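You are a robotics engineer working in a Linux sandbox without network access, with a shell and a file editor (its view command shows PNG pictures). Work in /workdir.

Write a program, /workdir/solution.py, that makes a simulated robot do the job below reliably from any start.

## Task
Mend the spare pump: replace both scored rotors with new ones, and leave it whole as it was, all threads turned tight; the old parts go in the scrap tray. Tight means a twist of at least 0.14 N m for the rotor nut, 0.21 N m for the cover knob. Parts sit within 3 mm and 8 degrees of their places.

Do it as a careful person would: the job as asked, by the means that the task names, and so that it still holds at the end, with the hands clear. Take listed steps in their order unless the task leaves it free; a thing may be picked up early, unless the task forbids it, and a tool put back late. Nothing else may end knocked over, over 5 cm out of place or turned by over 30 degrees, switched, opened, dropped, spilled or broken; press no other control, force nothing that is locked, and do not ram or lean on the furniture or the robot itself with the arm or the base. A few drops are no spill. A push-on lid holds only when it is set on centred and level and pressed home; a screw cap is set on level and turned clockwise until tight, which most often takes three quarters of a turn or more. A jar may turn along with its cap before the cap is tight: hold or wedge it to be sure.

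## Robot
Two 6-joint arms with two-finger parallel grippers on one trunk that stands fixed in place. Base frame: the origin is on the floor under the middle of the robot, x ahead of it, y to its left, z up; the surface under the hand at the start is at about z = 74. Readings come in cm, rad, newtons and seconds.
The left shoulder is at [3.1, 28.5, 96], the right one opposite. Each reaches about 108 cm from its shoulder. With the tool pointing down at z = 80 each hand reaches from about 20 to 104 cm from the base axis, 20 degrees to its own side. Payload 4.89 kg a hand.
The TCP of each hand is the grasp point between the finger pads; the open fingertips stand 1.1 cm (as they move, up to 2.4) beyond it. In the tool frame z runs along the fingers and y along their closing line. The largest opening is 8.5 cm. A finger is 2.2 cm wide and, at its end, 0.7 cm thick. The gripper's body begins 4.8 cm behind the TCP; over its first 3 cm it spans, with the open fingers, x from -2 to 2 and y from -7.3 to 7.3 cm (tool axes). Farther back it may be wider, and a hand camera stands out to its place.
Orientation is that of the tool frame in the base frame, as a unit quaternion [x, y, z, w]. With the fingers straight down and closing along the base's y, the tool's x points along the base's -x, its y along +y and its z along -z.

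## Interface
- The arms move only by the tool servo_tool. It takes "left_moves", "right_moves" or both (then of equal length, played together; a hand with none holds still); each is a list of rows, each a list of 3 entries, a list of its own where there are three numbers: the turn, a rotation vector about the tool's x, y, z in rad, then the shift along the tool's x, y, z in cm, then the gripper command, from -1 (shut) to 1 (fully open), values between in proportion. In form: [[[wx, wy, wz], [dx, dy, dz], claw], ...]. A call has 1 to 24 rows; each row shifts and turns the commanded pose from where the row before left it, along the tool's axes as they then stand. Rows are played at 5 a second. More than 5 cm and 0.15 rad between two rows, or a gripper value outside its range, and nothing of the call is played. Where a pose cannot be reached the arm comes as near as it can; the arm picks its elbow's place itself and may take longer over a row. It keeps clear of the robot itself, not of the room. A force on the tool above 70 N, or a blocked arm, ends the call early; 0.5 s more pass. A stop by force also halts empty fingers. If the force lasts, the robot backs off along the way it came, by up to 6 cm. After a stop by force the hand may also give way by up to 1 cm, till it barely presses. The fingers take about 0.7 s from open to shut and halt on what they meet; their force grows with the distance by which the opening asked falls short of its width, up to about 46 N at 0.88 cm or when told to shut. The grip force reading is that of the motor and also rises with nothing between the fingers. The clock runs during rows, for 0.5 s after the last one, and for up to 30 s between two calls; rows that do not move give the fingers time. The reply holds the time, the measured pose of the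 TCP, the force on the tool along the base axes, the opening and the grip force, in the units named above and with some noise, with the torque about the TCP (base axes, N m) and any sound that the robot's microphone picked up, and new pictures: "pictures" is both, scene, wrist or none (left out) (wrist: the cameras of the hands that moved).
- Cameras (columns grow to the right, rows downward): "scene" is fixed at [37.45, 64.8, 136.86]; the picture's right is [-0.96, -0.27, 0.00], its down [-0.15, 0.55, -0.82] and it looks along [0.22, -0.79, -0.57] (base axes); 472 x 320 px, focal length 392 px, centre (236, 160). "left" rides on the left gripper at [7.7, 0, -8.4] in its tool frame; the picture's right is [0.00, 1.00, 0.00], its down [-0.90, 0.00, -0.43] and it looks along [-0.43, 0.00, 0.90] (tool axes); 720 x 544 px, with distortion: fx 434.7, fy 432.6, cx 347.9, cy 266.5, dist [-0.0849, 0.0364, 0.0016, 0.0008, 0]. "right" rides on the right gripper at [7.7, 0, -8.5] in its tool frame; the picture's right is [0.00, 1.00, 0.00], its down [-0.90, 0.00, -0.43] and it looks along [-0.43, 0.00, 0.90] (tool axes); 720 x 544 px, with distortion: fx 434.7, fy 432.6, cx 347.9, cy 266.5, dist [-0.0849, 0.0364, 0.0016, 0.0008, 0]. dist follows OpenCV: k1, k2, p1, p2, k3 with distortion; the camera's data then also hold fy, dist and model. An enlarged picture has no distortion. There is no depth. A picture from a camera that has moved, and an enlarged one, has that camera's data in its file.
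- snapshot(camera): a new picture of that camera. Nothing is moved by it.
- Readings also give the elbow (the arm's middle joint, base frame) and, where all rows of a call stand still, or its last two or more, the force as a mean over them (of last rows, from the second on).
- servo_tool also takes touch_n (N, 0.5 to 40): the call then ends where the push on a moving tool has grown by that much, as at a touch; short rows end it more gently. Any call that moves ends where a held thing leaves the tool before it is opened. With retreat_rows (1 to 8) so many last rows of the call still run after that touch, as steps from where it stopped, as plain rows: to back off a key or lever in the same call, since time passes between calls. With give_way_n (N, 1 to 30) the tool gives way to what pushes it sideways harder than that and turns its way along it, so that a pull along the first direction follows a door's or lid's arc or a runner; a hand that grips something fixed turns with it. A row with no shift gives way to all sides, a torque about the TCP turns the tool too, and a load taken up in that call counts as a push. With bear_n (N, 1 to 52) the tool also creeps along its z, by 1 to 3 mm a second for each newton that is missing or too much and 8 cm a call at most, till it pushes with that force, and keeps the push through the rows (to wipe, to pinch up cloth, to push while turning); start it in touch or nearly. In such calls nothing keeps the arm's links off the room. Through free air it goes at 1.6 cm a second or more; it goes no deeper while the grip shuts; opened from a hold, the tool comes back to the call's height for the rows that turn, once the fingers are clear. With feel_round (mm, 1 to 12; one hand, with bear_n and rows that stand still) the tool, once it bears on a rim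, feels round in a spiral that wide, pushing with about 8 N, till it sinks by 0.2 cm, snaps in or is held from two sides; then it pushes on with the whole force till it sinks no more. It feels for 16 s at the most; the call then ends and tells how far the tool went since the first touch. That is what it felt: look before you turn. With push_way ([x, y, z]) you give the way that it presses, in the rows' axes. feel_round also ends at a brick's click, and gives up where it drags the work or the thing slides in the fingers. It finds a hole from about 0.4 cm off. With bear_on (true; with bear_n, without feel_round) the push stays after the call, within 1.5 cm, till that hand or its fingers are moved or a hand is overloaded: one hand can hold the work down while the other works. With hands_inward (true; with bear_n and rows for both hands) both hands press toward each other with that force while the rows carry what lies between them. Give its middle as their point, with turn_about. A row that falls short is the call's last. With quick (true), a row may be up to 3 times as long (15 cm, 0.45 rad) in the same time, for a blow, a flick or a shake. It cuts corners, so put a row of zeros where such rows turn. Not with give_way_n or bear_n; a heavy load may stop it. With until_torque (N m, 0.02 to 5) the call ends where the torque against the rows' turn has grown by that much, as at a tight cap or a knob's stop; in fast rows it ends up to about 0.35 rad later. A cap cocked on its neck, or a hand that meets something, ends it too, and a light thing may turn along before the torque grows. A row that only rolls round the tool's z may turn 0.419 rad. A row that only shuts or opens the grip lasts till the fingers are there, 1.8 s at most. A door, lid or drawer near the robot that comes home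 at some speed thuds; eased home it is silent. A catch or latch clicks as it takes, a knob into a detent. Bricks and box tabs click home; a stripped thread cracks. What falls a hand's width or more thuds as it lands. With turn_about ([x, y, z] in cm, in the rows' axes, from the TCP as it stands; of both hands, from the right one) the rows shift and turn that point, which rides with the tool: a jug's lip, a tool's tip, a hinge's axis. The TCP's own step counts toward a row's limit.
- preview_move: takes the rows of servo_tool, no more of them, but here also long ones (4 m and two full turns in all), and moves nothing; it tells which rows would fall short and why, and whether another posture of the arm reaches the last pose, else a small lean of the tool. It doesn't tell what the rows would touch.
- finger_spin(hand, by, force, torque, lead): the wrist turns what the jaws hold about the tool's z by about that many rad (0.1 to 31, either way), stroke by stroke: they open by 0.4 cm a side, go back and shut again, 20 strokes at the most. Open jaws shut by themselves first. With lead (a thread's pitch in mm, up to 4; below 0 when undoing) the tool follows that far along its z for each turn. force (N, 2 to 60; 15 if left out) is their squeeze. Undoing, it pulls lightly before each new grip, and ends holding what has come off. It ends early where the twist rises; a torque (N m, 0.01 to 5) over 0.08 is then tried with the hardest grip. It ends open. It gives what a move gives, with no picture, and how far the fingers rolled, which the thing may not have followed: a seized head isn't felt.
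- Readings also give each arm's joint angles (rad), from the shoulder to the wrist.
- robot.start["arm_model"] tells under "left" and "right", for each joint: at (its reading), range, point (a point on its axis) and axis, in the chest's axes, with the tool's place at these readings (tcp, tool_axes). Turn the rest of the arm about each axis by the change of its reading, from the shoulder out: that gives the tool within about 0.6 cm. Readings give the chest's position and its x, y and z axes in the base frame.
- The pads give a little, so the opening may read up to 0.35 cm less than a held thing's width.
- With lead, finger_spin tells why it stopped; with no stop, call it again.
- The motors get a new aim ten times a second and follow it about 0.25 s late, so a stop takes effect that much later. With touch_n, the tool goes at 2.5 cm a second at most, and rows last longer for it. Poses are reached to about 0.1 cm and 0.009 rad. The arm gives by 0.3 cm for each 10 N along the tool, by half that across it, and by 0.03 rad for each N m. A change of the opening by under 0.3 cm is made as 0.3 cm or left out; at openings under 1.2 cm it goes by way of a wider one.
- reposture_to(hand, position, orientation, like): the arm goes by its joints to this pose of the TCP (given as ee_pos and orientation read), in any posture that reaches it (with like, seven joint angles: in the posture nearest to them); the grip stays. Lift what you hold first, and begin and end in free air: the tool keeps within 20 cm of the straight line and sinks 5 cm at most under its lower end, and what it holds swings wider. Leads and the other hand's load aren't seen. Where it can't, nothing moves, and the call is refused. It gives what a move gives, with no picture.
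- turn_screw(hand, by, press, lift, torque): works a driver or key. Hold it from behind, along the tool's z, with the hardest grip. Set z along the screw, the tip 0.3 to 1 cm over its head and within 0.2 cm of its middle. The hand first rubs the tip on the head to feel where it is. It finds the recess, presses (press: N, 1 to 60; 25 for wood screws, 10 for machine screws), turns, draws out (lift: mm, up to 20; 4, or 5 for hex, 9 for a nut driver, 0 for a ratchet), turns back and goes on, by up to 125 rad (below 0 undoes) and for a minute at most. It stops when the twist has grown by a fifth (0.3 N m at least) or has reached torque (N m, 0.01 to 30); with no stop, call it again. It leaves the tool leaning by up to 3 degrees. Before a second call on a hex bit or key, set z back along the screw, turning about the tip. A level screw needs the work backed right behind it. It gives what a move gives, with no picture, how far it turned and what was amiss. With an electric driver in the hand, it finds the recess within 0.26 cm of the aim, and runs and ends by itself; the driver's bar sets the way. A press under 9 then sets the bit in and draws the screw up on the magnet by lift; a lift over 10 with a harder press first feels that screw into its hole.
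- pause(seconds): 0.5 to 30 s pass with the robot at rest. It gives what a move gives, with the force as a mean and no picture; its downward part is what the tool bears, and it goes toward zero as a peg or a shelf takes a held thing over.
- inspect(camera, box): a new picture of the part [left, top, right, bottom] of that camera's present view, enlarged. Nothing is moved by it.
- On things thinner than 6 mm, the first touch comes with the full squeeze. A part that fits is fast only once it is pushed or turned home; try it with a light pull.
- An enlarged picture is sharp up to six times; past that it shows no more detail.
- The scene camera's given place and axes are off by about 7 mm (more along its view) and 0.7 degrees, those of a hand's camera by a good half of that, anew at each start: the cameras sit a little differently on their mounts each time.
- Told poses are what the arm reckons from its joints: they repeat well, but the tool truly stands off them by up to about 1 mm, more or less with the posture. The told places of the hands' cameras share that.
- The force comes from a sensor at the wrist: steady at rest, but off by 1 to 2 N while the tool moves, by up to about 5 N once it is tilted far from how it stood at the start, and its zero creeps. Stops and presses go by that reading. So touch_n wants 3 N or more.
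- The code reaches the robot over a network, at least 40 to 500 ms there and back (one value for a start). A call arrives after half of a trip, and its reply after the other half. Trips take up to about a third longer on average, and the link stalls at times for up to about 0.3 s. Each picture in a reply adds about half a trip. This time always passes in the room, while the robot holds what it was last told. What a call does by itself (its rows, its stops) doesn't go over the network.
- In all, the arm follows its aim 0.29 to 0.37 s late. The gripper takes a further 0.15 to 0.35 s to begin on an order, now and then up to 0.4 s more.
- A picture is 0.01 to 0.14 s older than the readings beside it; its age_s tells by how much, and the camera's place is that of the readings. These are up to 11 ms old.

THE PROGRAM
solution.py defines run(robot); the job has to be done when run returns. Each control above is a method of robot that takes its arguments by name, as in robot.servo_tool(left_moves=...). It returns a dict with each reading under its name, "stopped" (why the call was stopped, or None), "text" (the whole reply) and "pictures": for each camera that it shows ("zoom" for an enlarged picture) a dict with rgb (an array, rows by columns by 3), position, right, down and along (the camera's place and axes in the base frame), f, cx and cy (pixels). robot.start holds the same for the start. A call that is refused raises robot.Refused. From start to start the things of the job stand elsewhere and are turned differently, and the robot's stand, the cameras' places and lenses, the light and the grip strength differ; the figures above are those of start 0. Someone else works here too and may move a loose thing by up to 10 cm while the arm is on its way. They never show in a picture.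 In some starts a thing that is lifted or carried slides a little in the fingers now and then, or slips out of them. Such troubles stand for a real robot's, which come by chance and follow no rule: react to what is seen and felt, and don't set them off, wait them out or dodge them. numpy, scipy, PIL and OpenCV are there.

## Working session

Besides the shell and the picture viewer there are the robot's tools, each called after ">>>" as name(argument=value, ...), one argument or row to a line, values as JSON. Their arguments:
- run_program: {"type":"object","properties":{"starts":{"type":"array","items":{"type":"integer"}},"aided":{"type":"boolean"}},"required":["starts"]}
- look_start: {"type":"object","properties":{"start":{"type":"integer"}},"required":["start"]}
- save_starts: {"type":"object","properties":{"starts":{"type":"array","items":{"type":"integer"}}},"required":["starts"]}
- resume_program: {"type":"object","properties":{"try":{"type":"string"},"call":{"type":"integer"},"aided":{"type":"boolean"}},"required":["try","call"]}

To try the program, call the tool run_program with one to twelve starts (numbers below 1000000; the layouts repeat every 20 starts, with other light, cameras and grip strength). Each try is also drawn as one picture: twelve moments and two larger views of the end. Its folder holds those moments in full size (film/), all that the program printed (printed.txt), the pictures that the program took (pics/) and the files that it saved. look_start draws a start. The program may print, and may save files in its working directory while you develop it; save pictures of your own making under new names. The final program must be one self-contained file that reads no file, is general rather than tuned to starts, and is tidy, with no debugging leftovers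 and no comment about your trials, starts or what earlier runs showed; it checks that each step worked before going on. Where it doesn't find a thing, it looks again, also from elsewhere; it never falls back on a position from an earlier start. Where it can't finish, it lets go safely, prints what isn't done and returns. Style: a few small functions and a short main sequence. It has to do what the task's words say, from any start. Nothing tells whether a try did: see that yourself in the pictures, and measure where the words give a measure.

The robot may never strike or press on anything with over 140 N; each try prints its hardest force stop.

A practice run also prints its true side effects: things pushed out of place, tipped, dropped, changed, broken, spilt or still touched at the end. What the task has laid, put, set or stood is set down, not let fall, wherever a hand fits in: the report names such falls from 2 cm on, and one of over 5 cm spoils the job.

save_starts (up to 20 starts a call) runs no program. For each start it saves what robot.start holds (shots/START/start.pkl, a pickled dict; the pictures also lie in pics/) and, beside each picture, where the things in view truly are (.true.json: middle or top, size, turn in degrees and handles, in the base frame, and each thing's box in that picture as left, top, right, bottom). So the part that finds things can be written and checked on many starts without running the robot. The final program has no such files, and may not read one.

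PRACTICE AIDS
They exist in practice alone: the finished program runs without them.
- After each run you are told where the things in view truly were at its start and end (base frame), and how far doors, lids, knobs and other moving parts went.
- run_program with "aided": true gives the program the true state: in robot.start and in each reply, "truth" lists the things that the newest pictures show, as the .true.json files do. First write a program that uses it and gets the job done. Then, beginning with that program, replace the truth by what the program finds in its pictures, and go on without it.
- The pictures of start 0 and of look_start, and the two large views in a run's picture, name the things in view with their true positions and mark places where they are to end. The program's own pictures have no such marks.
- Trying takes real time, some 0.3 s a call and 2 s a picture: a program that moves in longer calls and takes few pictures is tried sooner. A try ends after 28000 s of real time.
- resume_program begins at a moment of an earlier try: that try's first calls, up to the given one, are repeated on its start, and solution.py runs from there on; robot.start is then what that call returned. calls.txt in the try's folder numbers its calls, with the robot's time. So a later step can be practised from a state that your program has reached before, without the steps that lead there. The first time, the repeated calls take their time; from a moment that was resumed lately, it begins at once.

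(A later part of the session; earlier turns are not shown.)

>>> resume_program(
  try="009_start0",
  call=307,
  aided=true,
)

```text
start 0: the program ran to its end; ended at 1454 s after 116 calls; force stops 0; side effects: none; picture: runs/010_start0/film.png
truly, at the start (base frame, cm): new rotor middle [49.4, 18.1, 75.8], turned -159.0 degrees; new rotor middle [68.9, 14.5, 75.8], turned -166.0 degrees; pump cover middle [71.5, 0.5, 83.3], turned -90.0 degrees; cover knob middle [71.5, 7.3, 84.5], turned -90.0 degrees; cover knob middle [71.5, -6.3, 84.5], turned -90.0 degrees; scrap tray top [67.4, -28.2, 74.4], turned -117.0 degrees; scrap tray middle [67.4, -28.2, 75.5], turned -117.0 degrees
truly, at the end (base frame, cm): pump cover middle [71.6, 0.5, 83.3], turned -90.0 degrees; cover knob middle [71.5, 7.3, 84.5], turned 47.0 degrees; cover knob middle [55.2, 1.2, 76.2], turned -105.0 degrees; scored rotor middle [67.4, -25.0, 76.2], turned 0.0 degrees; scored rotor middle [67.5, -31.4, 76.2], turned -90.0 degrees; scrap tray top [67.4, -28.3, 74.4], turned -117.0 degrees; scrap tray middle [67.4, -28.3, 75.5], turned -117.0 degrees; pump leaflet middle [93.8, 5.0, 87.3], turned -85.0 degrees
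07 -0.19 -0.04] gap 8.51 gf 0.1  
1435.9 l rows                         p[59.94 20.07 95.06] e[ 0.46 -0.23  0.  ] F[-1.6 -0.7 -0.7] T[ 0.07 -0.2  -0.04] gap 8.51 gf 0.0  
1437.0 l rows                         p[59.94 20.07 95.06] e[ 0.46 -0.23  0.  ] F[-1.5 -0.6 -0.6] T[ 0.06 -0.2  -0.05] gap 8.51 gf 0.1  
1438.0 l rows                         p[59.87 20.03 95.06] e[ 0.46 -0.34  0.  ] F[-1.2 -0.6 -0.8] T[ 0.06 -0.14 -0.04] gap 8.51 gf 0.0  
1439.2 l rows                         p[59.87 20.04 95.06] e[ 0.46 -0.23  0.  ] F[-1.4 -0.3 -1. ] T[ 0.02 -0.17 -0.04] gap 8.51 gf 0.0  
1440.2 l rows                         p[59.87 20.04 95.06] e[ 0.46 -0.23  0.  ] F[-1.4 -0.5 -0.8] T[ 0.06 -0.17 -0.04] gap 8.51 gf 0.1  
1441.3 l rows                         p[59.87 20.04 95.06] e[ 0.46 -0.23  0.  ] F[-1.4 -0.4 -0.6] T[ 0.04 -0.18 -0.04] gap 8.51 gf 0.1  
1442.4 l rows                         p[59.87 20.04 95.06] e[ 0.46 -0.23  0.  ] F[-1.2 -0.4 -0.7] T[ 0.04 -0.15 -0.04] gap 8.51 gf 0.1  
1443.5 l rows                         p[59.87 20.04 95.06] e[ 0.46 -0.23  0.  ] F[-1.5 -0.2 -0.9] T[ 0.   -0.2  -0.04] gap 8.51 gf 0.1  
1444.5 l rows                         p[59.87 20.04 95.06] e[ 0.46 -0.23  0.  ] F[-1.2 -0.4 -0.8] T[ 0.03 -0.13 -0.04] gap 8.51 gf 0.1  
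1445.6 l rows                         p[59.87 20.04 95.06] e[ 0.46 -0.23  0.  ] F[-1.4 -0.5 -0.8] T[ 0.05 -0.17 -0.04] gap 8.51 gf 0.0  
1446.7 l rows                         p[59.96 20.04 95.06] e[ 0.46 -0.23  0.  ] F[-1.3 -0.1 -0.5] T[-0.01 -0.17 -0.04] gap 8.51 gf 0.1  
1447.8 l rows                         p[59.97 20.04 95.06] e[ 0.46 -0.23  0.  ] F[-1.1 -0.2 -0.8] T[ 0.01 -0.13 -0.04] gap 8.51 gf 0.0  
1448.8 l rows                         p[59.97 20.04 95.06] e[ 0.46 -0.23  0.  ] F[-1.2  0.1 -0.9] T[-0.03 -0.15 -0.03] gap 8.51 gf 0.1  
1449.9 l rows                         p[59.97 20.04 95.06] e[ 0.46 -0.23  0.  ] F[-1.3  0.  -0.6] T[-0.02 -0.16 -0.04] gap 8.51 gf 0.1  
1451.0 l rows                         p[59.97 20.04 95.06] e[ 0.46 -0.23  0.  ] F[-1.3  0.  -0.5] T[-0.02 -0.16 -0.04] gap 8.51 gf 0.0  
1452.1 l rows                         p[60.05 20.06 95.06] e[ 0.46 -0.23  0.  ] F[-1.7  0.1 -0.3] T[-0.03 -0.23 -0.04] gap 8.51 gf 0.1  
1453.2 l rows                         p[60.05 20.06 95.06] e[ 0.46 -0.23  0.  ] F[-1.5  0.3 -0.4] T[-0.06 -0.2  -0.03] gap 8.51 gf 0.0  
1454.3 l rows                         p[60.05 20.07 95.06] e[ 0.46 -0.23  0.  ] F[-1.7  0.2 -0.3] T[-0.05 -0.22 -0.04] gap 8.51 gf 0.1
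```

```bash
cd /workdir; cat runs/010*/printed.txt | grep -v "55.2, 1.2" | cut -c1-200; tail -1 runs/010*/calls.txt
```

```text
1192.8 r go [60. -5. 95.]             p[60.02 -5.02 94.99] e[90.08 -0.24 -0.24] F[ 0.8 -0.6  0.6] T[0.1  0.12 0.01] gap 6.08 gf 0.0  
1194.5 r go [45.2 -5.  90. ]          p[45.2  -5.   90.13] e[90.    0.24  0.24] F[0.4 0.3 1.2] T[0.01 0.06 0.05] gap 6.08 gf 0.1  
1200.6 r go [45.2 -5.  77.3]          p[45.11 -4.98 77.25] e[90.    0.41  0.24] F[ 0.1 -0.1  1.3] T[0.01 0.01 0.05] gap 6.08 gf 0.2  
1203.0 r grip 0                       p[45.09 -4.99 77.25] e[89.92  0.24  0.08] F[ 1.1 -1.3  0.8] T[ 0.21 -0.15 -0.01] gap 3.81 gf 45.8  
1204.7 r go [45.2 -5.  92. ]          p[45.14 -4.93 91.97] e[90.    0.   -0.32] F[ 1.2 -0.1 -5.1] T[0.03 0.18 0.05] gap 3.81 gf 45.1  
       pump cover [45.2, -5.0, 90.2] -90.0 0 [88.6, 91.7]
       cover knob [55.0, 8.0, 76.2] -89.0 0 [74.0, 78.5]
1207.1 r go [71.5  0.5 92. ]          p[71.55  0.56 92.07] e[90.    0.    0.16] F[ 0.4 -0.3 -4.6] T[0.06 0.01 0.05] gap 3.81 gf 46.0  
       pump cover [71.6, 0.5, 90.3] -90.0 0 [88.8, 91.8]
       cover knob [55.0, 8.0, 76.2] -89.0 0 [74.0, 78.5]
1208.3 r go [71.85  0.5  88.5 ]       p[71.91  0.48 88.57] e[90.   -0.08  0.24] F[ 0.5 -0.6 -4.4] T[0.11 0.05 0.06] gap 3.81 gf 45.6  
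1211.0 r go [71.85  0.5  84.5 ]       p[71.84  0.52 87.25] e[90.    0.    0.32] F[ 0.8  0.2 -3.7] T[0.01 0.17 0.07] gap 3.81 gf 45.6 stopped in row 10 (right hand): the force on the tool changed by as
       pump cover [71.9, 0.4, 85.5] -90.0 0 [84.0, 87.0]
1217.8 r feel                         p[71.54  0.59 85.04] e[90.08 -0.   -0.65] F[-0.2 -0.1 -2. ] T[-0.02 -0.04  0.03] gap 3.81 gf 45.6 stopped in row 5 (right hand): it sank and bears again, or is he
       pump cover [71.6, 0.5, 83.3] -90.0 0 [81.8, 84.8]
1219.0 r go [71.5  0.7 88.5]          p[71.51  0.69 88.46] e[90.    0.24 -0.08] F[ 0.7 -0.3 -5.1] T[0.07 0.08 0.03] gap 3.81 gf 45.7  
1221.7 r go [71.5  0.7 84.5]          p[71.54  0.65 87.03] e[90.    0.32 -0.16] F[ 0.5 -0.5 -4.8] T[0.02 0.12 0.  ] gap 3.81 gf 46.0 stopped in row 10 (right hand): the force on the tool changed by as
       pump cover [71.6, 0.5, 85.3] -90.0 1 [83.7, 86.8]
1222.9 r go [71.5  0.5 88.5]          p[71.49  0.56 88.51] e[90.   -0.24  0.08] F[ 0.8 -0.3 -5.1] T[0.07 0.12 0.05] gap 3.81 gf 45.7  
1227.9 r go [71.5  0.5 84.5]          p[71.53  0.54 85.05] e[90.    0.16 -0.32] F[ 1.1  0.5 -2.6] T[-0.16  0.11  0.07] gap 3.81 gf 46.0 stopped in row 21 (right hand): the force on the tool changed by
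       pump cover [71.6, 0.5, 83.3] -90.0 0 [81.8, 84.8]
1229.8 r grip 6                       p[71.48  0.56 85.06] e[90.   -0.24  0.41] F[0.8 0.1 1. ] T[0.   0.1  0.07] gap 6.05 gf 0.1  
1231.3 r go [71.5  0.5 95. ]          p[71.52  0.56 94.96] e[90.   -0.08 -0.24] F[0.9 0.1 1. ] T[0.   0.09 0.02] gap 6.05 gf 0.1  
       pump cover [71.6, 0.5, 83.3] -90.0 0 [81.8, 84.7]
       cover knob [55.0, 8.0, 76.2] -89.0 0 [74.0, 78.5]
1234.9 r go [ 55. -30. 100.]          p[ 55.   -30.03 100.01] e[-0.    0.11  0.23] F[1.2 0.4 0.6] T[-0.04  0.16  0.05] gap 6.05 gf 0.0  
1236.8 l go [55.  8. 90.]             p[55.01  7.94 89.99] e[-0.    0.11  0.23] F[-1.6 -0.2 -0.8] T[ 0.   -0.19 -0.03] gap 4.2 gf 0.1  
1241.8 l go [55.   8.  79.4]          p[55.05  7.97 79.45] e[ 0.  0. -0.] F[-1.1 -0.1  0.2] T[ 0.   -0.12 -0.02] gap 4.2 gf 0.1  
1243.7 l grip 0                       p[55.05  7.97 79.45] e[ 0.  0. -0.] F[-1.2 -0.1  0.2] T[-0.01 -0.17 -0.02] gap 2.88 gf 46.0  
1245.4 l go [55.  8. 95.]             p[54.94  8.07 94.97] e[ 0.    0.11 -0.  ] F[-1.6 -0.5 -1.4] T[ 0.06 -0.2  -0.04] gap 2.88 gf 46.0  
       cover knob [54.9, 8.1, 91.8] -89.0 1 [89.5, 94.0]
1247.4 l go [71.5  7.3 95. ]          p[71.45  7.33 95.07] e[-0.   -0.34 -0.34] F[-1.8 -0.2 -0.9] T[ 0.   -0.24 -0.02] gap 2.88 gf 45.9  
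1249.7 l roll -2.59                   p[71.53  7.38 95.12] e[148.42  -0.08  -0.14] F[-1.9  0.1 -1.1] T[-0.04 -0.25 -0.03] gap 2.88 gf 45.3  
1251.0 l go [71.9  7.3 90.5]          p[71.88  7.23 90.56] e[148.42  -0.08  -0.14] F[-1.2  0.2 -0.5] T[-0.06 -0.14  0.  ] gap 2.88 gf 45.6  
1253.8 l go [71.9  7.3 87. ]          p[71.9   7.23 89.41] e[148.42  -0.08  -0.14] F[-1.   0.1  0.2] T[-0.04 -0.17 -0.02] gap 2.88 gf 46.1 stopped in row 10 (left hand): the force on the tool changed 
       cover knob [71.9, 7.2, 86.3] 59.0 1 [84.0, 88.5]
1254.9 l go [71.75  7.3  90.5 ]       p[71.74  7.3  90.52] e[148.42  -0.08  -0.14] F[-1.5  0.  -1.6] T[-0.01 -0.18 -0.03] gap 2.88 gf 45.7  
1257.7 l go [71.75  7.3  87.  ]       p[71.68  7.33 89.36] e[148.42   0.03  -0.11] F[-2.2  0.2 -0.3] T[-0.01 -0.1  -0.03] gap 2.88 gf 45.8 stopped in row 10 (left hand): the force on the tool changed 
       cover knob [71.7, 7.3, 86.2] 59.0 1 [83.9, 88.4]
1258.9 l go [71.65  7.3  90.5 ]       p[71.71  7.33 90.58] e[148.42  -0.08  -0.14] F[-1.5 -0.8 -1.2] T[ 0.09 -0.19 -0.02] gap 2.88 gf 46.0  
1261.8 l go [71.65  7.3  87.  ]       p[71.64  7.34 89.33] e[148.42   0.03  -0.11] F[-2.3 -0.3 -0.8] T[ 0.06 -0.13 -0.02] gap 2.88 gf 45.7 stopped in row 11 (left hand): the force on the tool changed 
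       cover knob [71.7, 7.3, 86.1] 59.0 1 [83.9, 88.4]
1263.0 l go [71.5  7.3 90.5]          p[71.49  7.3  90.55] e[148.42  -0.08  -0.14] F[-1.6 -0.3 -1.2] T[ 0.02 -0.21 -0.03] gap 2.88 gf 45.6  
1266.8 l go [71.5  7.3 87. ]          p[71.51  7.32 88.52] e[148.42   0.    -0.  ] F[-1.5  0.6 -0.4] T[ 0.02 -0.13 -0.01] gap 2.88 gf 45.9 stopped in row 16 (left hand): the force on the tool changed 
       cover knob [71.5, 7.3, 85.3] 59.0 0 [83.0, 87.5]
1271.4 l roll 5.80                    p[71.52  7.32 88.38] e[176.56   0.12  -0.11] F[-3.   2.8 -0.2] T[ 0.23 -0.22  0.  ] gap 2.88 gf 45.8  
       cover knob [71.5, 7.3, 85.2] 88.0 0 [82.9, 87.4]
1276.2 l roll -5.80                   p[71.6   7.22 88.4 ] e[148.79  -0.19  -0.17] F[-1.3 -0.1 -0.7] T[-0.02 -0.16 -0.03] gap 3.89 gf 0.0  
1282.1 l roll 5.80                    p[71.63  7.32 88.31] e[176.33  -0.11  -0.  ] F[0.3 2.6 1.4] T[-0.08 -0.12  0.01] gap 2.88 gf 46.1  
       cover knob [71.5, 7.3, 85.1] 115.0 0 [82.8, 87.3]
1286.8 l roll -5.80                   p[71.56  7.24 88.24] e[148.53  -0.33  -0.09] F[-1.9 -0.2 -0.7] T[ 0.01 -0.23 -0.02] gap 3.89 gf 0.2  
1292.1 l roll 5.80                    p[71.58  7.31 88.16] e[176.45   0.    -0.  ] F[-3.3  2.7 -0.5] T[ 0.24 -0.21  0.  ] gap 2.88 gf 45.5  
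       cover knob [71.5, 7.3, 85.0] 143.0 0 [82.7, 87.2]
1296.8 l roll -5.80                   p[71.59  7.22 88.17] e[148.68  -0.16  -0.28] F[-1.4  0.3 -0.5] T[-0.07 -0.17 -0.03] gap 3.89 gf 0.0  
1301.8 l roll 5.80                    p[71.64  7.29 88.08] e[176.33  -0.11  -0.  ] F[0.9 0.8 2. ] T[ 0.01 -0.18  0.01] gap 2.88 gf 45.8  
       cover knob [71.5, 7.3, 84.8] 170.0 0 [82.6, 87.1]
1306.5 l roll -5.80                   p[71.56  7.23 88.07] e[148.57  -0.11  -0.03] F[-1.5 -0.2  0. ] T[ 0.01 -0.19 -0.03] gap 3.89 gf 0.0  
1312.2 l roll 5.80                    p[71.61  7.3  87.94] e[176.33   0.    -0.  ] F[0.7 2.  1.5] T[ 0.27 -0.08  0.01] gap 2.88 gf 45.5  
       cover knob [71.5, 7.3, 84.7] -163.0 0 [82.5, 87.0]
1316.7 l roll -5.80                   p[71.57  7.28 87.89] e[148.68  -0.08  -0.14] F[-1.1 -0.1 -0.6] T[ 0.   -0.13 -0.03] gap 3.95 gf 0.0  
1322.8 l roll 5.80                    p[71.6   7.32 87.79] e[176.33   0.    -0.11] F[-3.7  2.9 -0.8] T[-0.03 -0.24  0.02] gap 2.88 gf 45.8  
       cover knob [71.5, 7.3, 84.6] -135.0 0 [82.4, 86.9]
1327.5 l roll -5.80                   p[71.58  7.29 87.76] e[149.26  -0.22  -0.06] F[-1.3  0.2 -0.5] T[-0.05 -0.16 -0.02] gap 3.95 gf 0.1  
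1331.6 l roll 5.80                    p[71.51  7.31 87.71] e[-20.98  -0.2   -0.15] F[ 0.  -1.8 -1.1] T[ 0.14 -0.39 -0.16] gap 2.88 gf 45.6 stopped in row 10 (left hand): the torque grew by the amount 
       cover knob [71.5, 7.3, 84.5] 58.0 0 [82.3, 86.8]
1333.1 l roll 0.08                    p[71.5   7.3  87.71] e[-24.37  -0.22  -0.05] F[ 1.2 -0.9 -0.4] T[ 0.11 -0.28  0.08] gap 2.88 gf 46.0  
       cover knob [71.5, 7.3, 84.5] 55.0 0 [82.3, 86.8]
1334.6 l roll 0.08                    p[71.49  7.31 87.71] e[-28.82   0.    -0.  ] F[ 1.8  0.6 -0.7] T[ 0.04 -0.14  0.26] gap 2.88 gf 45.9  
       cover knob [71.5, 7.3, 84.5] 52.0 0 [82.3, 86.8]
1336.1 l roll 0.08                    p[71.47  7.32 87.7 ] e[-33.24   0.    -0.  ] F[-1.1  0.2 -0.3] T[ 0.12 -0.31  0.36] gap 2.88 gf 45.5  
       cover knob [71.5, 7.3, 84.5] 50.0 0 [82.3, 86.8]
1337.5 l roll 0.08                    p[71.47  7.33 87.7 ] e[-37.81   0.    -0.  ] F[-2.7 -0.1  0.1] T[ 0.03 -0.2   0.27] gap 2.88 gf 46.0  
       cover knob [71.5, 7.3, 84.5] 49.0 0 [82.3, 86.8]
1339.0 l roll 0.08                    p[71.46  7.34 87.7 ] e[-42.56  -0.04   0.11] F[-0.4  0.1 -0.8] T[ 0.01 -0.15  0.32] gap 2.88 gf 45.8  
       cover knob [71.5, 7.3, 84.5] 49.0 0 [82.3, 86.8]
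1340.5 l roll 0.08                    p[71.46  7.35 87.69] e[-47.18  -0.05   0.11] F[-1.1  0.3 -0.8] T[-0.18 -0.1   0.19] gap 2.88 gf 45.9  
       cover knob [71.5, 7.3, 84.5] 48.0 0 [82.3, 86.8]
1341.9 l roll 0.08                    p[71.46  7.35 87.69] e[-51.8    0.05   0.15] F[-1.   0.1 -0.5] T[-0.12 -0.03  0.33] gap 2.88 gf 45.6  
       cover knob [71.5, 7.3, 84.5] 48.0 0 [82.3, 86.8]
1343.5 l roll 0.08                    p[71.46  7.36 87.69] e[-56.05  -0.05   0.1 ] F[-1.7  0.2  0.4] T[-0.07  0.05  0.2 ] gap 2.88 gf 46.1  
       cover knob [71.5, 7.3, 84.5] 48.0 0 [82.3, 86.8]
1345.0 l roll 0.08                    p[71.48  7.38 87.69] e[-61.02   0.1    0.06] F[-0.2 -0.1 -0.6] T[-0.04 -0.16  0.33] gap 2.88 gf 45.2  
       cover knob [71.5, 7.3, 84.5] 48.0 0 [82.3, 86.8]
1346.5 l roll 0.08                    p[71.48  7.39 87.69] e[-65.25   0.1    0.06] F[-2.1 -0.1 -0.6] T[ 0.1  -0.45  0.33] gap 2.88 gf 46.0  
       cover knob [71.5, 7.3, 84.5] 48.0 0 [82.3, 86.8]
1347.9 l roll 0.08                    p[71.5   7.35 87.68] e[-69.8    0.09   0.07] F[-0.2 -1.7 -0.6] T[-0.05 -0.37  0.39] gap 2.88 gf 46.0  
       cover knob [71.5, 7.3, 84.5] 47.0 0 [82.3, 86.8]
1349.5 l roll 0.08                    p[71.49  7.39 87.68] e[-74.4   -0.05   0.25] F[-2.5  1.9  1. ] T[-0.03 -0.05  0.2 ] gap 2.88 gf 46.1  
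       cover knob [71.5, 7.3, 84.5] 47.0 0 [82.3, 86.8]
1350.9 l roll 0.08                    p[71.49  7.4  87.68] e[-78.97  -0.15   0.18] F[ 1.1  1.7 -0.8] T[ 0.02 -0.48  0.22] gap 2.88 gf 46.3  
       cover knob [71.5, 7.3, 84.5] 47.0 0 [82.3, 86.8]
1352.4 l roll 0.08                    p[71.51  7.35 87.67] e[-83.68  -0.07   0.25] F[ 1.7  0.2 -1. ] T[-0.02 -0.45  0.29] gap 2.88 gf 45.5  
       cover knob [71.5, 7.3, 84.5] 47.0 0 [82.3, 86.8]
1354.3 l grip 4.2                     p[71.41  7.32 87.65] e[-84.16  -0.07   0.25] F[-1.5 -0.2 -1. ] T[ 0.02 -0.18 -0.02] gap 4.23 gf 0.0  
1355.6 l go [71.5  7.3 95. ]          p[71.53  7.35 95.06] e[-84.16   0.16  -0.01] F[-0.9 -0.3 -0.8] T[ 0.01 -0.08 -0.04] gap 4.23 gf 0.1  
       cover knob [71.5, 7.3, 84.5] 47.0 0 [82.3, 86.8]
1357.5 l roll -1.47                   p[71.53  7.35 95.05] e[-0.23  0.11 -0.11] F[-1.1  0.  -0.9] T[-0.02 -0.13 -0.04] gap 4.23 gf 0.1  
1359.8 l go [ 55.  25. 100.]          p[ 54.93  24.94 100.01] e[-0.11 -0.11 -0.34] F[-2.  -0.4 -0.8] T[ 0.07 -0.25 -0.03] gap 4.23 gf 0.0  
rounding test
1365.9 l rows                         p[ 54.83  25.42 100.05] e[-0.11  0.11  0.23] F[-1.6 -0.1 -0.6] T[-0.01 -0.22 -0.03] gap 8.48 gf 0.2  
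1371.6 l rows                         p[ 54.51  25.87 100.04] e[-0.11  0.11  0.23] F[-1.2  0.2 -0.9] T[-0.04 -0.16 -0.02] gap 8.48 gf 0.1  
1377.2 l rows                         p[ 54.51  25.87 100.04] e[-1.6   0.11  0.23] F[-1.3 -0.3 -0.6] T[ 0.03 -0.17 -0.02] gap 8.48 gf 0.0  
1383.1 l rows                         p[ 54.51  25.87 100.03] e[-3.55  0.11  0.23] F[-1.6 -0.2 -1. ] T[ 0.01 -0.2  -0.02] gap 8.48 gf 0.0  
1388.8 l rows                         p[ 54.51  25.87 100.03] e[-3.09  0.11  0.23] F[-1.6 -0.6 -1.2] T[ 0.08 -0.21 -0.03] gap 8.48 gf 0.1  
1394.5 l rows                         p[ 54.51  25.87 100.03] e[-2.64  0.11  0.23] F[-1.5  0.  -1.2] T[-0.02 -0.2  -0.03] gap 8.48 gf 0.1  
1396.6 l go [60. 20. 95.]             p[60.05 20.07 95.08] e[ 0.11 -0.34  0.  ] F[-1.6  0.7 -0.3] T[-0.12 -0.2  -0.02] gap 4.23 gf 0.1  
1398.6 l rows                         p[58.02 22.05 93.05] e[ 0.46 -0.23  0.  ] F[-1.9  0.1 -0.7] T[-0.04 -0.25 -0.03] gap 8.51 gf 0.0  
1399.8 l rows                         p[60.02 20.08 95.02] e[ 0.46 -0.23  0.  ] F[-2.1  0.7 -0.4] T[-0.13 -0.27 -0.03] gap 8.51 gf 0.1  
1401.1 l rows                         p[58.01 22.05 93.02] e[ 0.46 -0.34 -0.11] F[-1.5  0.1 -0.3] T[-0.02 -0.2  -0.02] gap 8.51 gf 0.0  
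1402.4 l rows                         p[60.04 20.04 95.04] e[ 0.46 -0.23  0.  ] F[-1.6  0.2 -0.6] T[-0.06 -0.2  -0.04] gap 8.51 gf 0.1  
1403.7 l rows                         p[58.07 22.02 93.02] e[ 0.46 -0.34 -0.11] F[-1.7  0.3 -0.7] T[-0.06 -0.23 -0.02] gap 8.51 gf 0.1  
1405.0 l rows                         p[60.02 20.07 95.03] e[ 0.46 -0.23  0.  ] F[-1.7 -0.2 -0.8] T[-0.02 -0.23 -0.03] gap 8.51 gf 0.1  
1406.2 l rows                         p[58.1  22.03 93.02] e[ 0.46 -0.34 -0.11] F[-1.8 -0.1 -1.1] T[ 0.   -0.24 -0.03] gap 8.51 gf 0.1  
1407.5 l rows                         p[60.05 20.08 95.02] e[ 0.46 -0.23  0.  ] F[-2.2  0.3 -0.6] T[-0.08 -0.28 -0.04] gap 8.51 gf 0.2  
1408.8 l rows                         p[58.05 22.03 93.09] e[ 0.46 -0.34 -0.11] F[-1.2 -0.3 -0.7] T[ 0.03 -0.16 -0.02] gap 8.51 gf 0.1  
1410.1 l rows                         p[60.06 20.14 95.05] e[ 0.46 -0.23  0.  ] F[-1.5 -0.3 -1.1] T[ 0.   -0.18 -0.04] gap 8.51 gf 0.1  
1411.4 l rows                         p[58.06 22.02 93.03] e[ 0.46 -0.34 -0.11] F[-1.4 -0.2 -0.6] T[ 0.01 -0.17 -0.02] gap 8.51 gf 0.0  
1412.7 l rows                         p[60.03 20.05 95.01] e[ 0.46 -0.23  0.  ] F[-1.6  0.1 -0.3] T[-0.05 -0.21 -0.03] gap 8.51 gf 0.1  
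1414.0 l rows                         p[60.07 20.09 93.06] e[ 0.46 -0.34  0.  ] F[-1.5  0.3 -0.5] T[-0.07 -0.2  -0.02] gap 8.51 gf 0.1  
1415.3 l rows                         p[60.05 20.08 95.  ] e[ 0.46 -0.23  0.  ] F[-1.8  0.  -0.9] T[-0.03 -0.23 -0.04] gap 8.51 gf 0.0  
1416.6 l rows                         p[60.06 20.09 93.09] e[ 0.46 -0.34  0.  ] F[-2.   0.1 -0.3] T[-0.05 -0.26 -0.02] gap 8.51 gf 0.0  
1417.9 l rows                         p[60.07 20.08 95.02] e[ 0.46 -0.23  0.  ] F[-1.8  0.2 -0.9] T[-0.06 -0.24 -0.04] gap 8.51 gf 0.1  
1419.2 l rows                         p[60.   20.04 93.02] e[ 0.46 -0.34  0.  ] F[-1.8  0.  -0.6] T[-0.02 -0.23 -0.02] gap 8.51 gf 0.0  
1420.5 l rows                         p[60.07 20.06 95.01] e[ 0.46 -0.23  0.  ] F[-1.8  0.1 -0.6] T[-0.04 -0.23 -0.04] gap 8.51 gf 0.0  
1421.8 l rows                         p[60.1  20.04 93.02] e[ 0.46 -0.34  0.  ] F[-2.1  0.4 -0.6] T[-0.08 -0.27 -0.02] gap 8.51 gf 0.1  
1423.0 l rows                         p[60.09 20.04 95.02] e[ 0.46 -0.23  0.  ] F[-2.   0.2 -1. ] T[-0.06 -0.27 -0.05] gap 8.51 gf 0.1  
1424.3 l rows                         p[60.06 20.07 93.01] e[ 0.46 -0.23  0.  ] F[-1.7  0.7 -0.4] T[-0.13 -0.21 -0.01] gap 8.51 gf 0.0  
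1425.7 l rows                         p[60.02 20.05 95.  ] e[ 0.46 -0.23  0.  ] F[-1.8  0.2 -0.8] T[-0.05 -0.24 -0.03] gap 8.51 gf 0.1  
1427.0 l rows                         p[60.04 20.05 93.04] e[ 0.46 -0.23  0.  ] F[-1.5 -0.4 -0.8] T[ 0.03 -0.19 -0.02] gap 8.51 gf 0.0  
1428.3 l rows                         p[60.02 20.05 95.05] e[ 0.46 -0.23  0.  ] F[-1.9 -0.2 -0.8] T[ 0.01 -0.25 -0.04] gap 8.51 gf 0.1  
1429.3 l rows                         p[60.02 20.04 95.04] e[ 0.46 -0.23  0.  ] F[-1.5 -0.2 -1. ] T[ 0.   -0.19 -0.04] gap 8.51 gf 0.1  
1430.4 l rows                         p[60.02 20.04 95.05] e[ 0.46 -0.23  0.  ] F[-1.6 -0.2 -0.8] T[ 0.   -0.2  -0.04] gap 8.51 gf 0.0  
1431.5 l rows                         p[60.02 20.04 95.05] e[ 0.46 -0.23  0.  ] F[-1.9 -0.5 -0.9] T[ 0.05 -0.25 -0.04] gap 8.51 gf 0.0  
1432.6 l rows                         p[60.02 20.05 95.05] e[ 0.46 -0.23  0.  ] F[-1.7 -0.3 -0.9] T[ 0.03 -0.21 -0.04] gap 8.51 gf 0.1  
1433.7 l rows                         p[59.92 20.06 95.06] e[ 0.46 -0.34  0.  ] F[-1.6 -0.7 -0.5] T[ 0.08 -0.2  -0.04] gap 8.51 gf 0.0  
1434.8 l rows                         p[59.94 20.07 95.05] e[ 0.46 -0.23  0.  ] F[-1.5 -0.6 -0.4] T[ 0.07 -0.19 -0.04] gap 8.51 gf 0.1  
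1435.9 l rows                         p[59.94 20.07 95.06] e[ 0.46 -0.23  0.  ] F[-1.6 -0.7 -0.7] T[ 0.07 -0.2  -0.04] gap 8.51 gf 0.0  
1437.0 l rows                         p[59.94 20.07 95.06] e[ 0.46 -0.23  0.  ] F[-1.5 -0.6 -0.6] T[ 0.06 -0.2  -0.05] gap 8.51 gf 0.1  
1438.0 l rows                         p[59.87 20.03 95.06] e[ 0.46 -0.34  0.  ] F[-1.2 -0.6 -0.8] T[ 0.06 -0.14 -0.04] gap 8.51 gf 0.0  
1439.2 l rows                         p[59.87 20.04 95.06] e[ 0.46 -0.23  0.  ] F[-1.4 -0.3 -1. ] T[ 0.02 -0.17 -0.04] gap 8.51 gf 0.0  
1440.2 l rows                         p[59.87 20.04 95.06] e[ 0.46 -0.23  0.  ] F[-1.4 -0.5 -0.8] T[ 0.06 -0.17 -0.04] gap 8.51 gf 0.1  
1441.3 l rows                         p[59.87 20.04 95.06] e[ 0.46 -0.23  0.  ] F[-1.4 -0.4 -0.6] T[ 0.04 -0.18 -0.04] gap 8.51 gf 0.1  
1442.4 l rows                         p[59.87 20.04 95.06] e[ 0.46 -0.23  0.  ] F[-1.2 -0.4 -0.7] T[ 0.04 -0.15 -0.04] gap 8.51 gf 0.1  
1443.5 l rows                         p[59.87 20.04 95.06] e[ 0.46 -0.23  0.  ] F[-1.5 -0.2 -0.9] T[ 0.   -0.2  -0.04] gap 8.51 gf 0.1  
1444.5 l rows                         p[59.87 20.04 95.06] e[ 0.46 -0.23  0.  ] F[-1.2 -0.4 -0.8] T[ 0.03 -0.13 -0.04] gap 8.51 gf 0.1  
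1445.6 l rows                         p[59.87 20.04 95.06] e[ 0.46 -0.23  0.  ] F[-1.4 -0.5 -0.8] T[ 0.05 -0.17 -0.04] gap 8.51 gf 0.0  
1446.7 l rows                         p[59.96 20.04 95.06] e[ 0.46 -0.23  0.  ] F[-1.3 -0.1 -0.5] T[-0.01 -0.17 -0.04] gap 8.51 gf 0.1  
1447.8 l rows                         p[59.97 20.04 95.06] e[ 0.46 -0.23  0.  ] F[-1.1 -0.2 -0.8] T[ 0.01 -0.13 -0.04] gap 8.51 gf 0.0  
1448.8 l rows                         p[59.97 20.04 95.06] e[ 0.46 -0.23  0.  ] F[-1.2  0.1 -0.9] T[-0.03 -0.15 -0.03] gap 8.51 gf 0.1  
1449.9 l rows                         p[59.97 20.04 95.06] e[ 0.46 -0.23  0.  ] F[-1.3  0.  -0.6] T[-0.02 -0.16 -0.04] gap 8.51 gf 0.1  
1451.0 l rows                         p[59.97 20.04 95.06] e[ 0.46 -0.23  0.  ] F[-1.3  0.  -0.5] T[-0.02 -0.16 -0.04] gap 8.51 gf 0.0  
1452.1 l rows                         p[60.05 20.06 95.06] e[ 0.46 -0.23  0.  ] F[-1.7  0.1 -0.3] T[-0.03 -0.23 -0.04] gap 8.51 gf 0.1  
1453.2 l rows                         p[60.05 20.06 95.06] e[ 0.46 -0.23  0.  ] F[-1.5  0.3 -0.4] T[-0.06 -0.2  -0.03] gap 8.51 gf 0.0  
1454.3 l rows                         p[60.05 20.07 95.06] e[ 0.46 -0.23  0.  ] F[-1.7  0.2 -0.3] T[-0.05 -0.22 -0.04] gap 8.51 gf 0.1  
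423 1454.3 s servo_tool
```

```bash
cd /workdir; cat > lib0.py <<'EOF'
import numpy as np, cv2, pickle, os
from scipy.spatial.transform import Rotation
np.set_printoptions(precision=2,suppress=True,linewidth=200)
DOWN = np.diag([-1.0, 1.0, -1.0, 1.0])
def frame(at=(0,0,0), turn=(0,0,0)):
    m=np.eye(4); m[:3,:3]=Rotation.from_rotvec(turn).as_matrix(); m[:3,3]=at; return m
inv=np.linalg.inv
def rotvec(m): return Rotation.from_matrix(m[:3,:3]).as_rotvec()
def wrap(a,period=2*np.pi): return (a+period/2)%period-period/2
def tool(at,yaw=0,lean=0): return frame(at,(0,0,yaw))@frame(turn=(0,-lean,0))@DOWN
def split(pose):
    x,y,z,w=Rotation.from_matrix((pose@DOWN)[:3,:3]).as_quat()
    yaw=wrap(2*np.arctan2(z,w))
    return yaw, rotvec(pose@DOWN@frame(turn=(0,0,-yaw)))
SHOTS=[]
class Hand:
    now=None
    def __init__(s,robot,side):
        s.robot,s.side=robot,side
        Hand.now=Hand.now or robot.start
        s.aim=s.pose; s.width=8.5
    def read(s,k): return np.array(Hand.now[f'{s.side}_{k}'])
    @property
    def pose(s): return frame(s.read('ee_pos'),Rotation.from_quat(s.read('orientation')).as_rotvec())
    @property
    def yaw(s):
        j=s.read('joint angles'); rough=(j[6]-j[0])*(1 if s.side=='left' else -1)
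        return rough+wrap(split(s.aim)[0]-rough)
    def log(s,tag):
        r=Hand.now
        extra=[l for l in r['text'].split('\n') if not l.startswith(('time_s','left_','right_','chest','left joints','right joints','stopped'))]
        e=inv(s.aim)@s.pose
        print(f"{r['time_s']:6.1f} {s.side[0]} {tag:10s} p{s.read('ee_pos')} yaw {np.degrees(s.yaw):.1f} err{s.pose[:3,3]-s.aim[:3,3]}{np.degrees(rotvec(e)).round(1)} F{s.read('force')} Tz {s.read('ft_torque')[2]} gap {s.read('finger_gap')}",(r['stopped'] or '')[:90],extra or '')
    def play(s,path,tag='',**kw):
        for k in range(0,len(path),24):
            rows=[]
            for pose,width in path[k:k+24]:
                d=inv(s.aim)@pose
                turn,shift=rotvec(d).round(4),d[:3,3].round(2)
                if abs(turn[2])>0.149: turn[:2]=0; shift[:2]=0
                rows.append([turn.tolist(),shift.tolist(),width/4.25-1])
                s.aim=s.aim@frame(shift,turn)
            o=dict(kw)
            if k+24<len(path): o.pop('pictures',None)
            Hand.now=r=s.robot.servo_tool(**{s.side+'_moves':rows},**o)
            s.log(tag)
            if r['stopped'] or 'out of reach' in r['text']:
                s.aim=s.pose
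                return False
        return True
    def line(s,goal,step=4.5):
        yaw0,lean0=s.yaw,split(s.aim)[1]; yaw1,lean1=split(goal)
        p0=s.aim[:3,3].copy(); path=[]
        def pose(p,yaw,lean): return frame(p,lean)@frame(turn=(0,0,yaw))@DOWN
        if abs(yaw1-yaw0)>0.6:
            n=int(np.ceil(abs(yaw1-yaw0)/0.41))
            path=[pose(p0,a,lean0) for a in np.linspace(yaw0,yaw1,n+1)[1:]]; yaw0=yaw1
        n=int(np.ceil(max(1e-3,np.linalg.norm(goal[:3,3]-p0)/step,(abs(yaw1-yaw0)+np.linalg.norm(lean1-lean0))/0.14)))
        return path+[pose(p0+t*(goal[:3,3]-p0),yaw0+t*(yaw1-yaw0),lean0+t*(lean1-lean0)) for t in np.linspace(0,1,n+1)[1:]]
    def go(s,goal,step=4.5,rest=0,tag='go',**kw):
        ok=s.play([(p,s.width) for p in s.line(goal,step)+[goal]*rest],tag,**kw)
        if ok and 'touch_n' not in kw:
            e=inv(s.aim)@s.pose
            s.aim=s.aim@frame(e[:3,3]*0.2*[1,1,s.width>0],rotvec(e)*0.2)
        return ok
    def jaws(s,width,**kw):
        s.width=width
        return s.play([(s.aim,width)],f'jaws{width}',**kw)
    def look(s,goal,tag):
        if goal is not None: s.go(goal,rest=1,tag=tag,pictures='wrist')
        if goal is None or s.side not in Hand.now.get('pictures',{}): 
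            r=s.robot.snapshot(camera=s.side)
        else: r=Hand.now
        SHOTS.append(dict(tag=tag,side=s.side,pose=s.pose,gap=float(s.read('finger_gap')),pic=r['pictures'][s.side],truth=r.get('truth'),t=Hand.now['time_s']))
        return r
def truth(r,name): return [t for t in r.get('truth') or [] if t['name']==name and 'centre' in t]
def dump():
    for s in SHOTS:
        s['pic']=dict(s['pic']); s['pic']['rgb']=cv2.imencode('.png',s['pic']['rgb'])[1]
    pickle.dump(SHOTS,open('shots.pkl','wb'))
EOF
cat > solution.py <<'EOF'
import sys; sys.path.insert(0,'/workdir')
from lib0 import *
def brief(r,name):
    print('      ',[(t['centre'],t['yaw'],t['tilt']) for t in truth(r,name)])
def job(robot):
    L,R=Hand(robot,'left'),Hand(robot,'right')
    knobs=sorted((t['centre'] for t in truth(robot.start,'cover knob')),key=lambda c:-c[1])
    home={L:tool((55,30,106)),R:tool((55,-30,106))}
    R.go(home[R])
    for H,sg,k in ((L,1,0),(R,-1,1)):
        r=H.look(tool((74,sg*20,108),0,-0.35),'survey')
        r=H.look(tool((55,sg*20,108),0,-0.35),'survey')
        if len(knobs)<2: return
        x,y,_=knobs[k]
        H.look(tool((x-6,y,99)),'cal')
        H.look(tool((x,y,96),-2.0),'cal')
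        H.look(tool((x,y,90),-2.0),'cal')
        H.look(tool((x,y,90),0),'cal')
        H.look(tool((x,y,90),2.0),'cal')
        H.look(tool((x,y,96),2.0),'cal')
        H.look(tool((x,y,96),0),'cal')
        H.go(home[H])
    r=L.look(tool((66,15,108),0,-0.2),'survey')
    brief(r,'new rotor')
    for i,t in enumerate(truth(r,'new rotor')):
        x,y,_=t['centre']
        if np.hypot(x-6,y-42)>88: continue
        for rep in range(3):
            yaw=wrap(np.radians(t['yaw']),np.pi)
            L.width=5.5
            L.go(tool((x,y,94),yaw))
            r=L.look(tool((x,y,85),yaw),'rotor'); brief(r,'new rotor')
            t=min(truth(r,'new rotor'),key=lambda t:np.hypot(t['centre'][0]-x,t['centre'][1]-y))
            if t['tilt']>5: break
            if np.hypot(t['centre'][0]-x,t['centre'][1]-y)>0.5:
                print('MOVED'); x,y,_=t['centre']; continue
            x,y,_=t['centre']
            L.width=4
            L.go(tool((x,y,78.8),yaw),step=1.5,touch_n=10)
            L.jaws(0)
            r=L.look(None,'gripped'); brief(r,'new rotor')
            if not L.go(tool((x,y,94),yaw),step=3): print('LOST')
            x,y=46+2*rep,8+12*i
            if L.read('finger_gap')>1:
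                r=L.look(tool((x,y,94),0.3),'held'); brief(r,'new rotor')
            if L.read('finger_gap')>1:
                L.go(tool((x,y,80.5),0.3))
                L.go(tool((x,y,77.8),0.3),step=0.3,touch_n=5)
            else:
                print('DROPPED')
            L.jaws(4)
            r=L.look(tool(L.aim[:3,3]*[1,1,0]+[0,0,94],0.3),'put'); brief(r,'new rotor')
            t=min(truth(r,'new rotor'),key=lambda t:np.hypot(*(np.array(t['centre'])-L.aim[:3,3])[:2]))
            x,y,_=t['centre']
def run(robot):
    try: job(robot)
    finally: dump()
EOF
```

```text
(no output)
```

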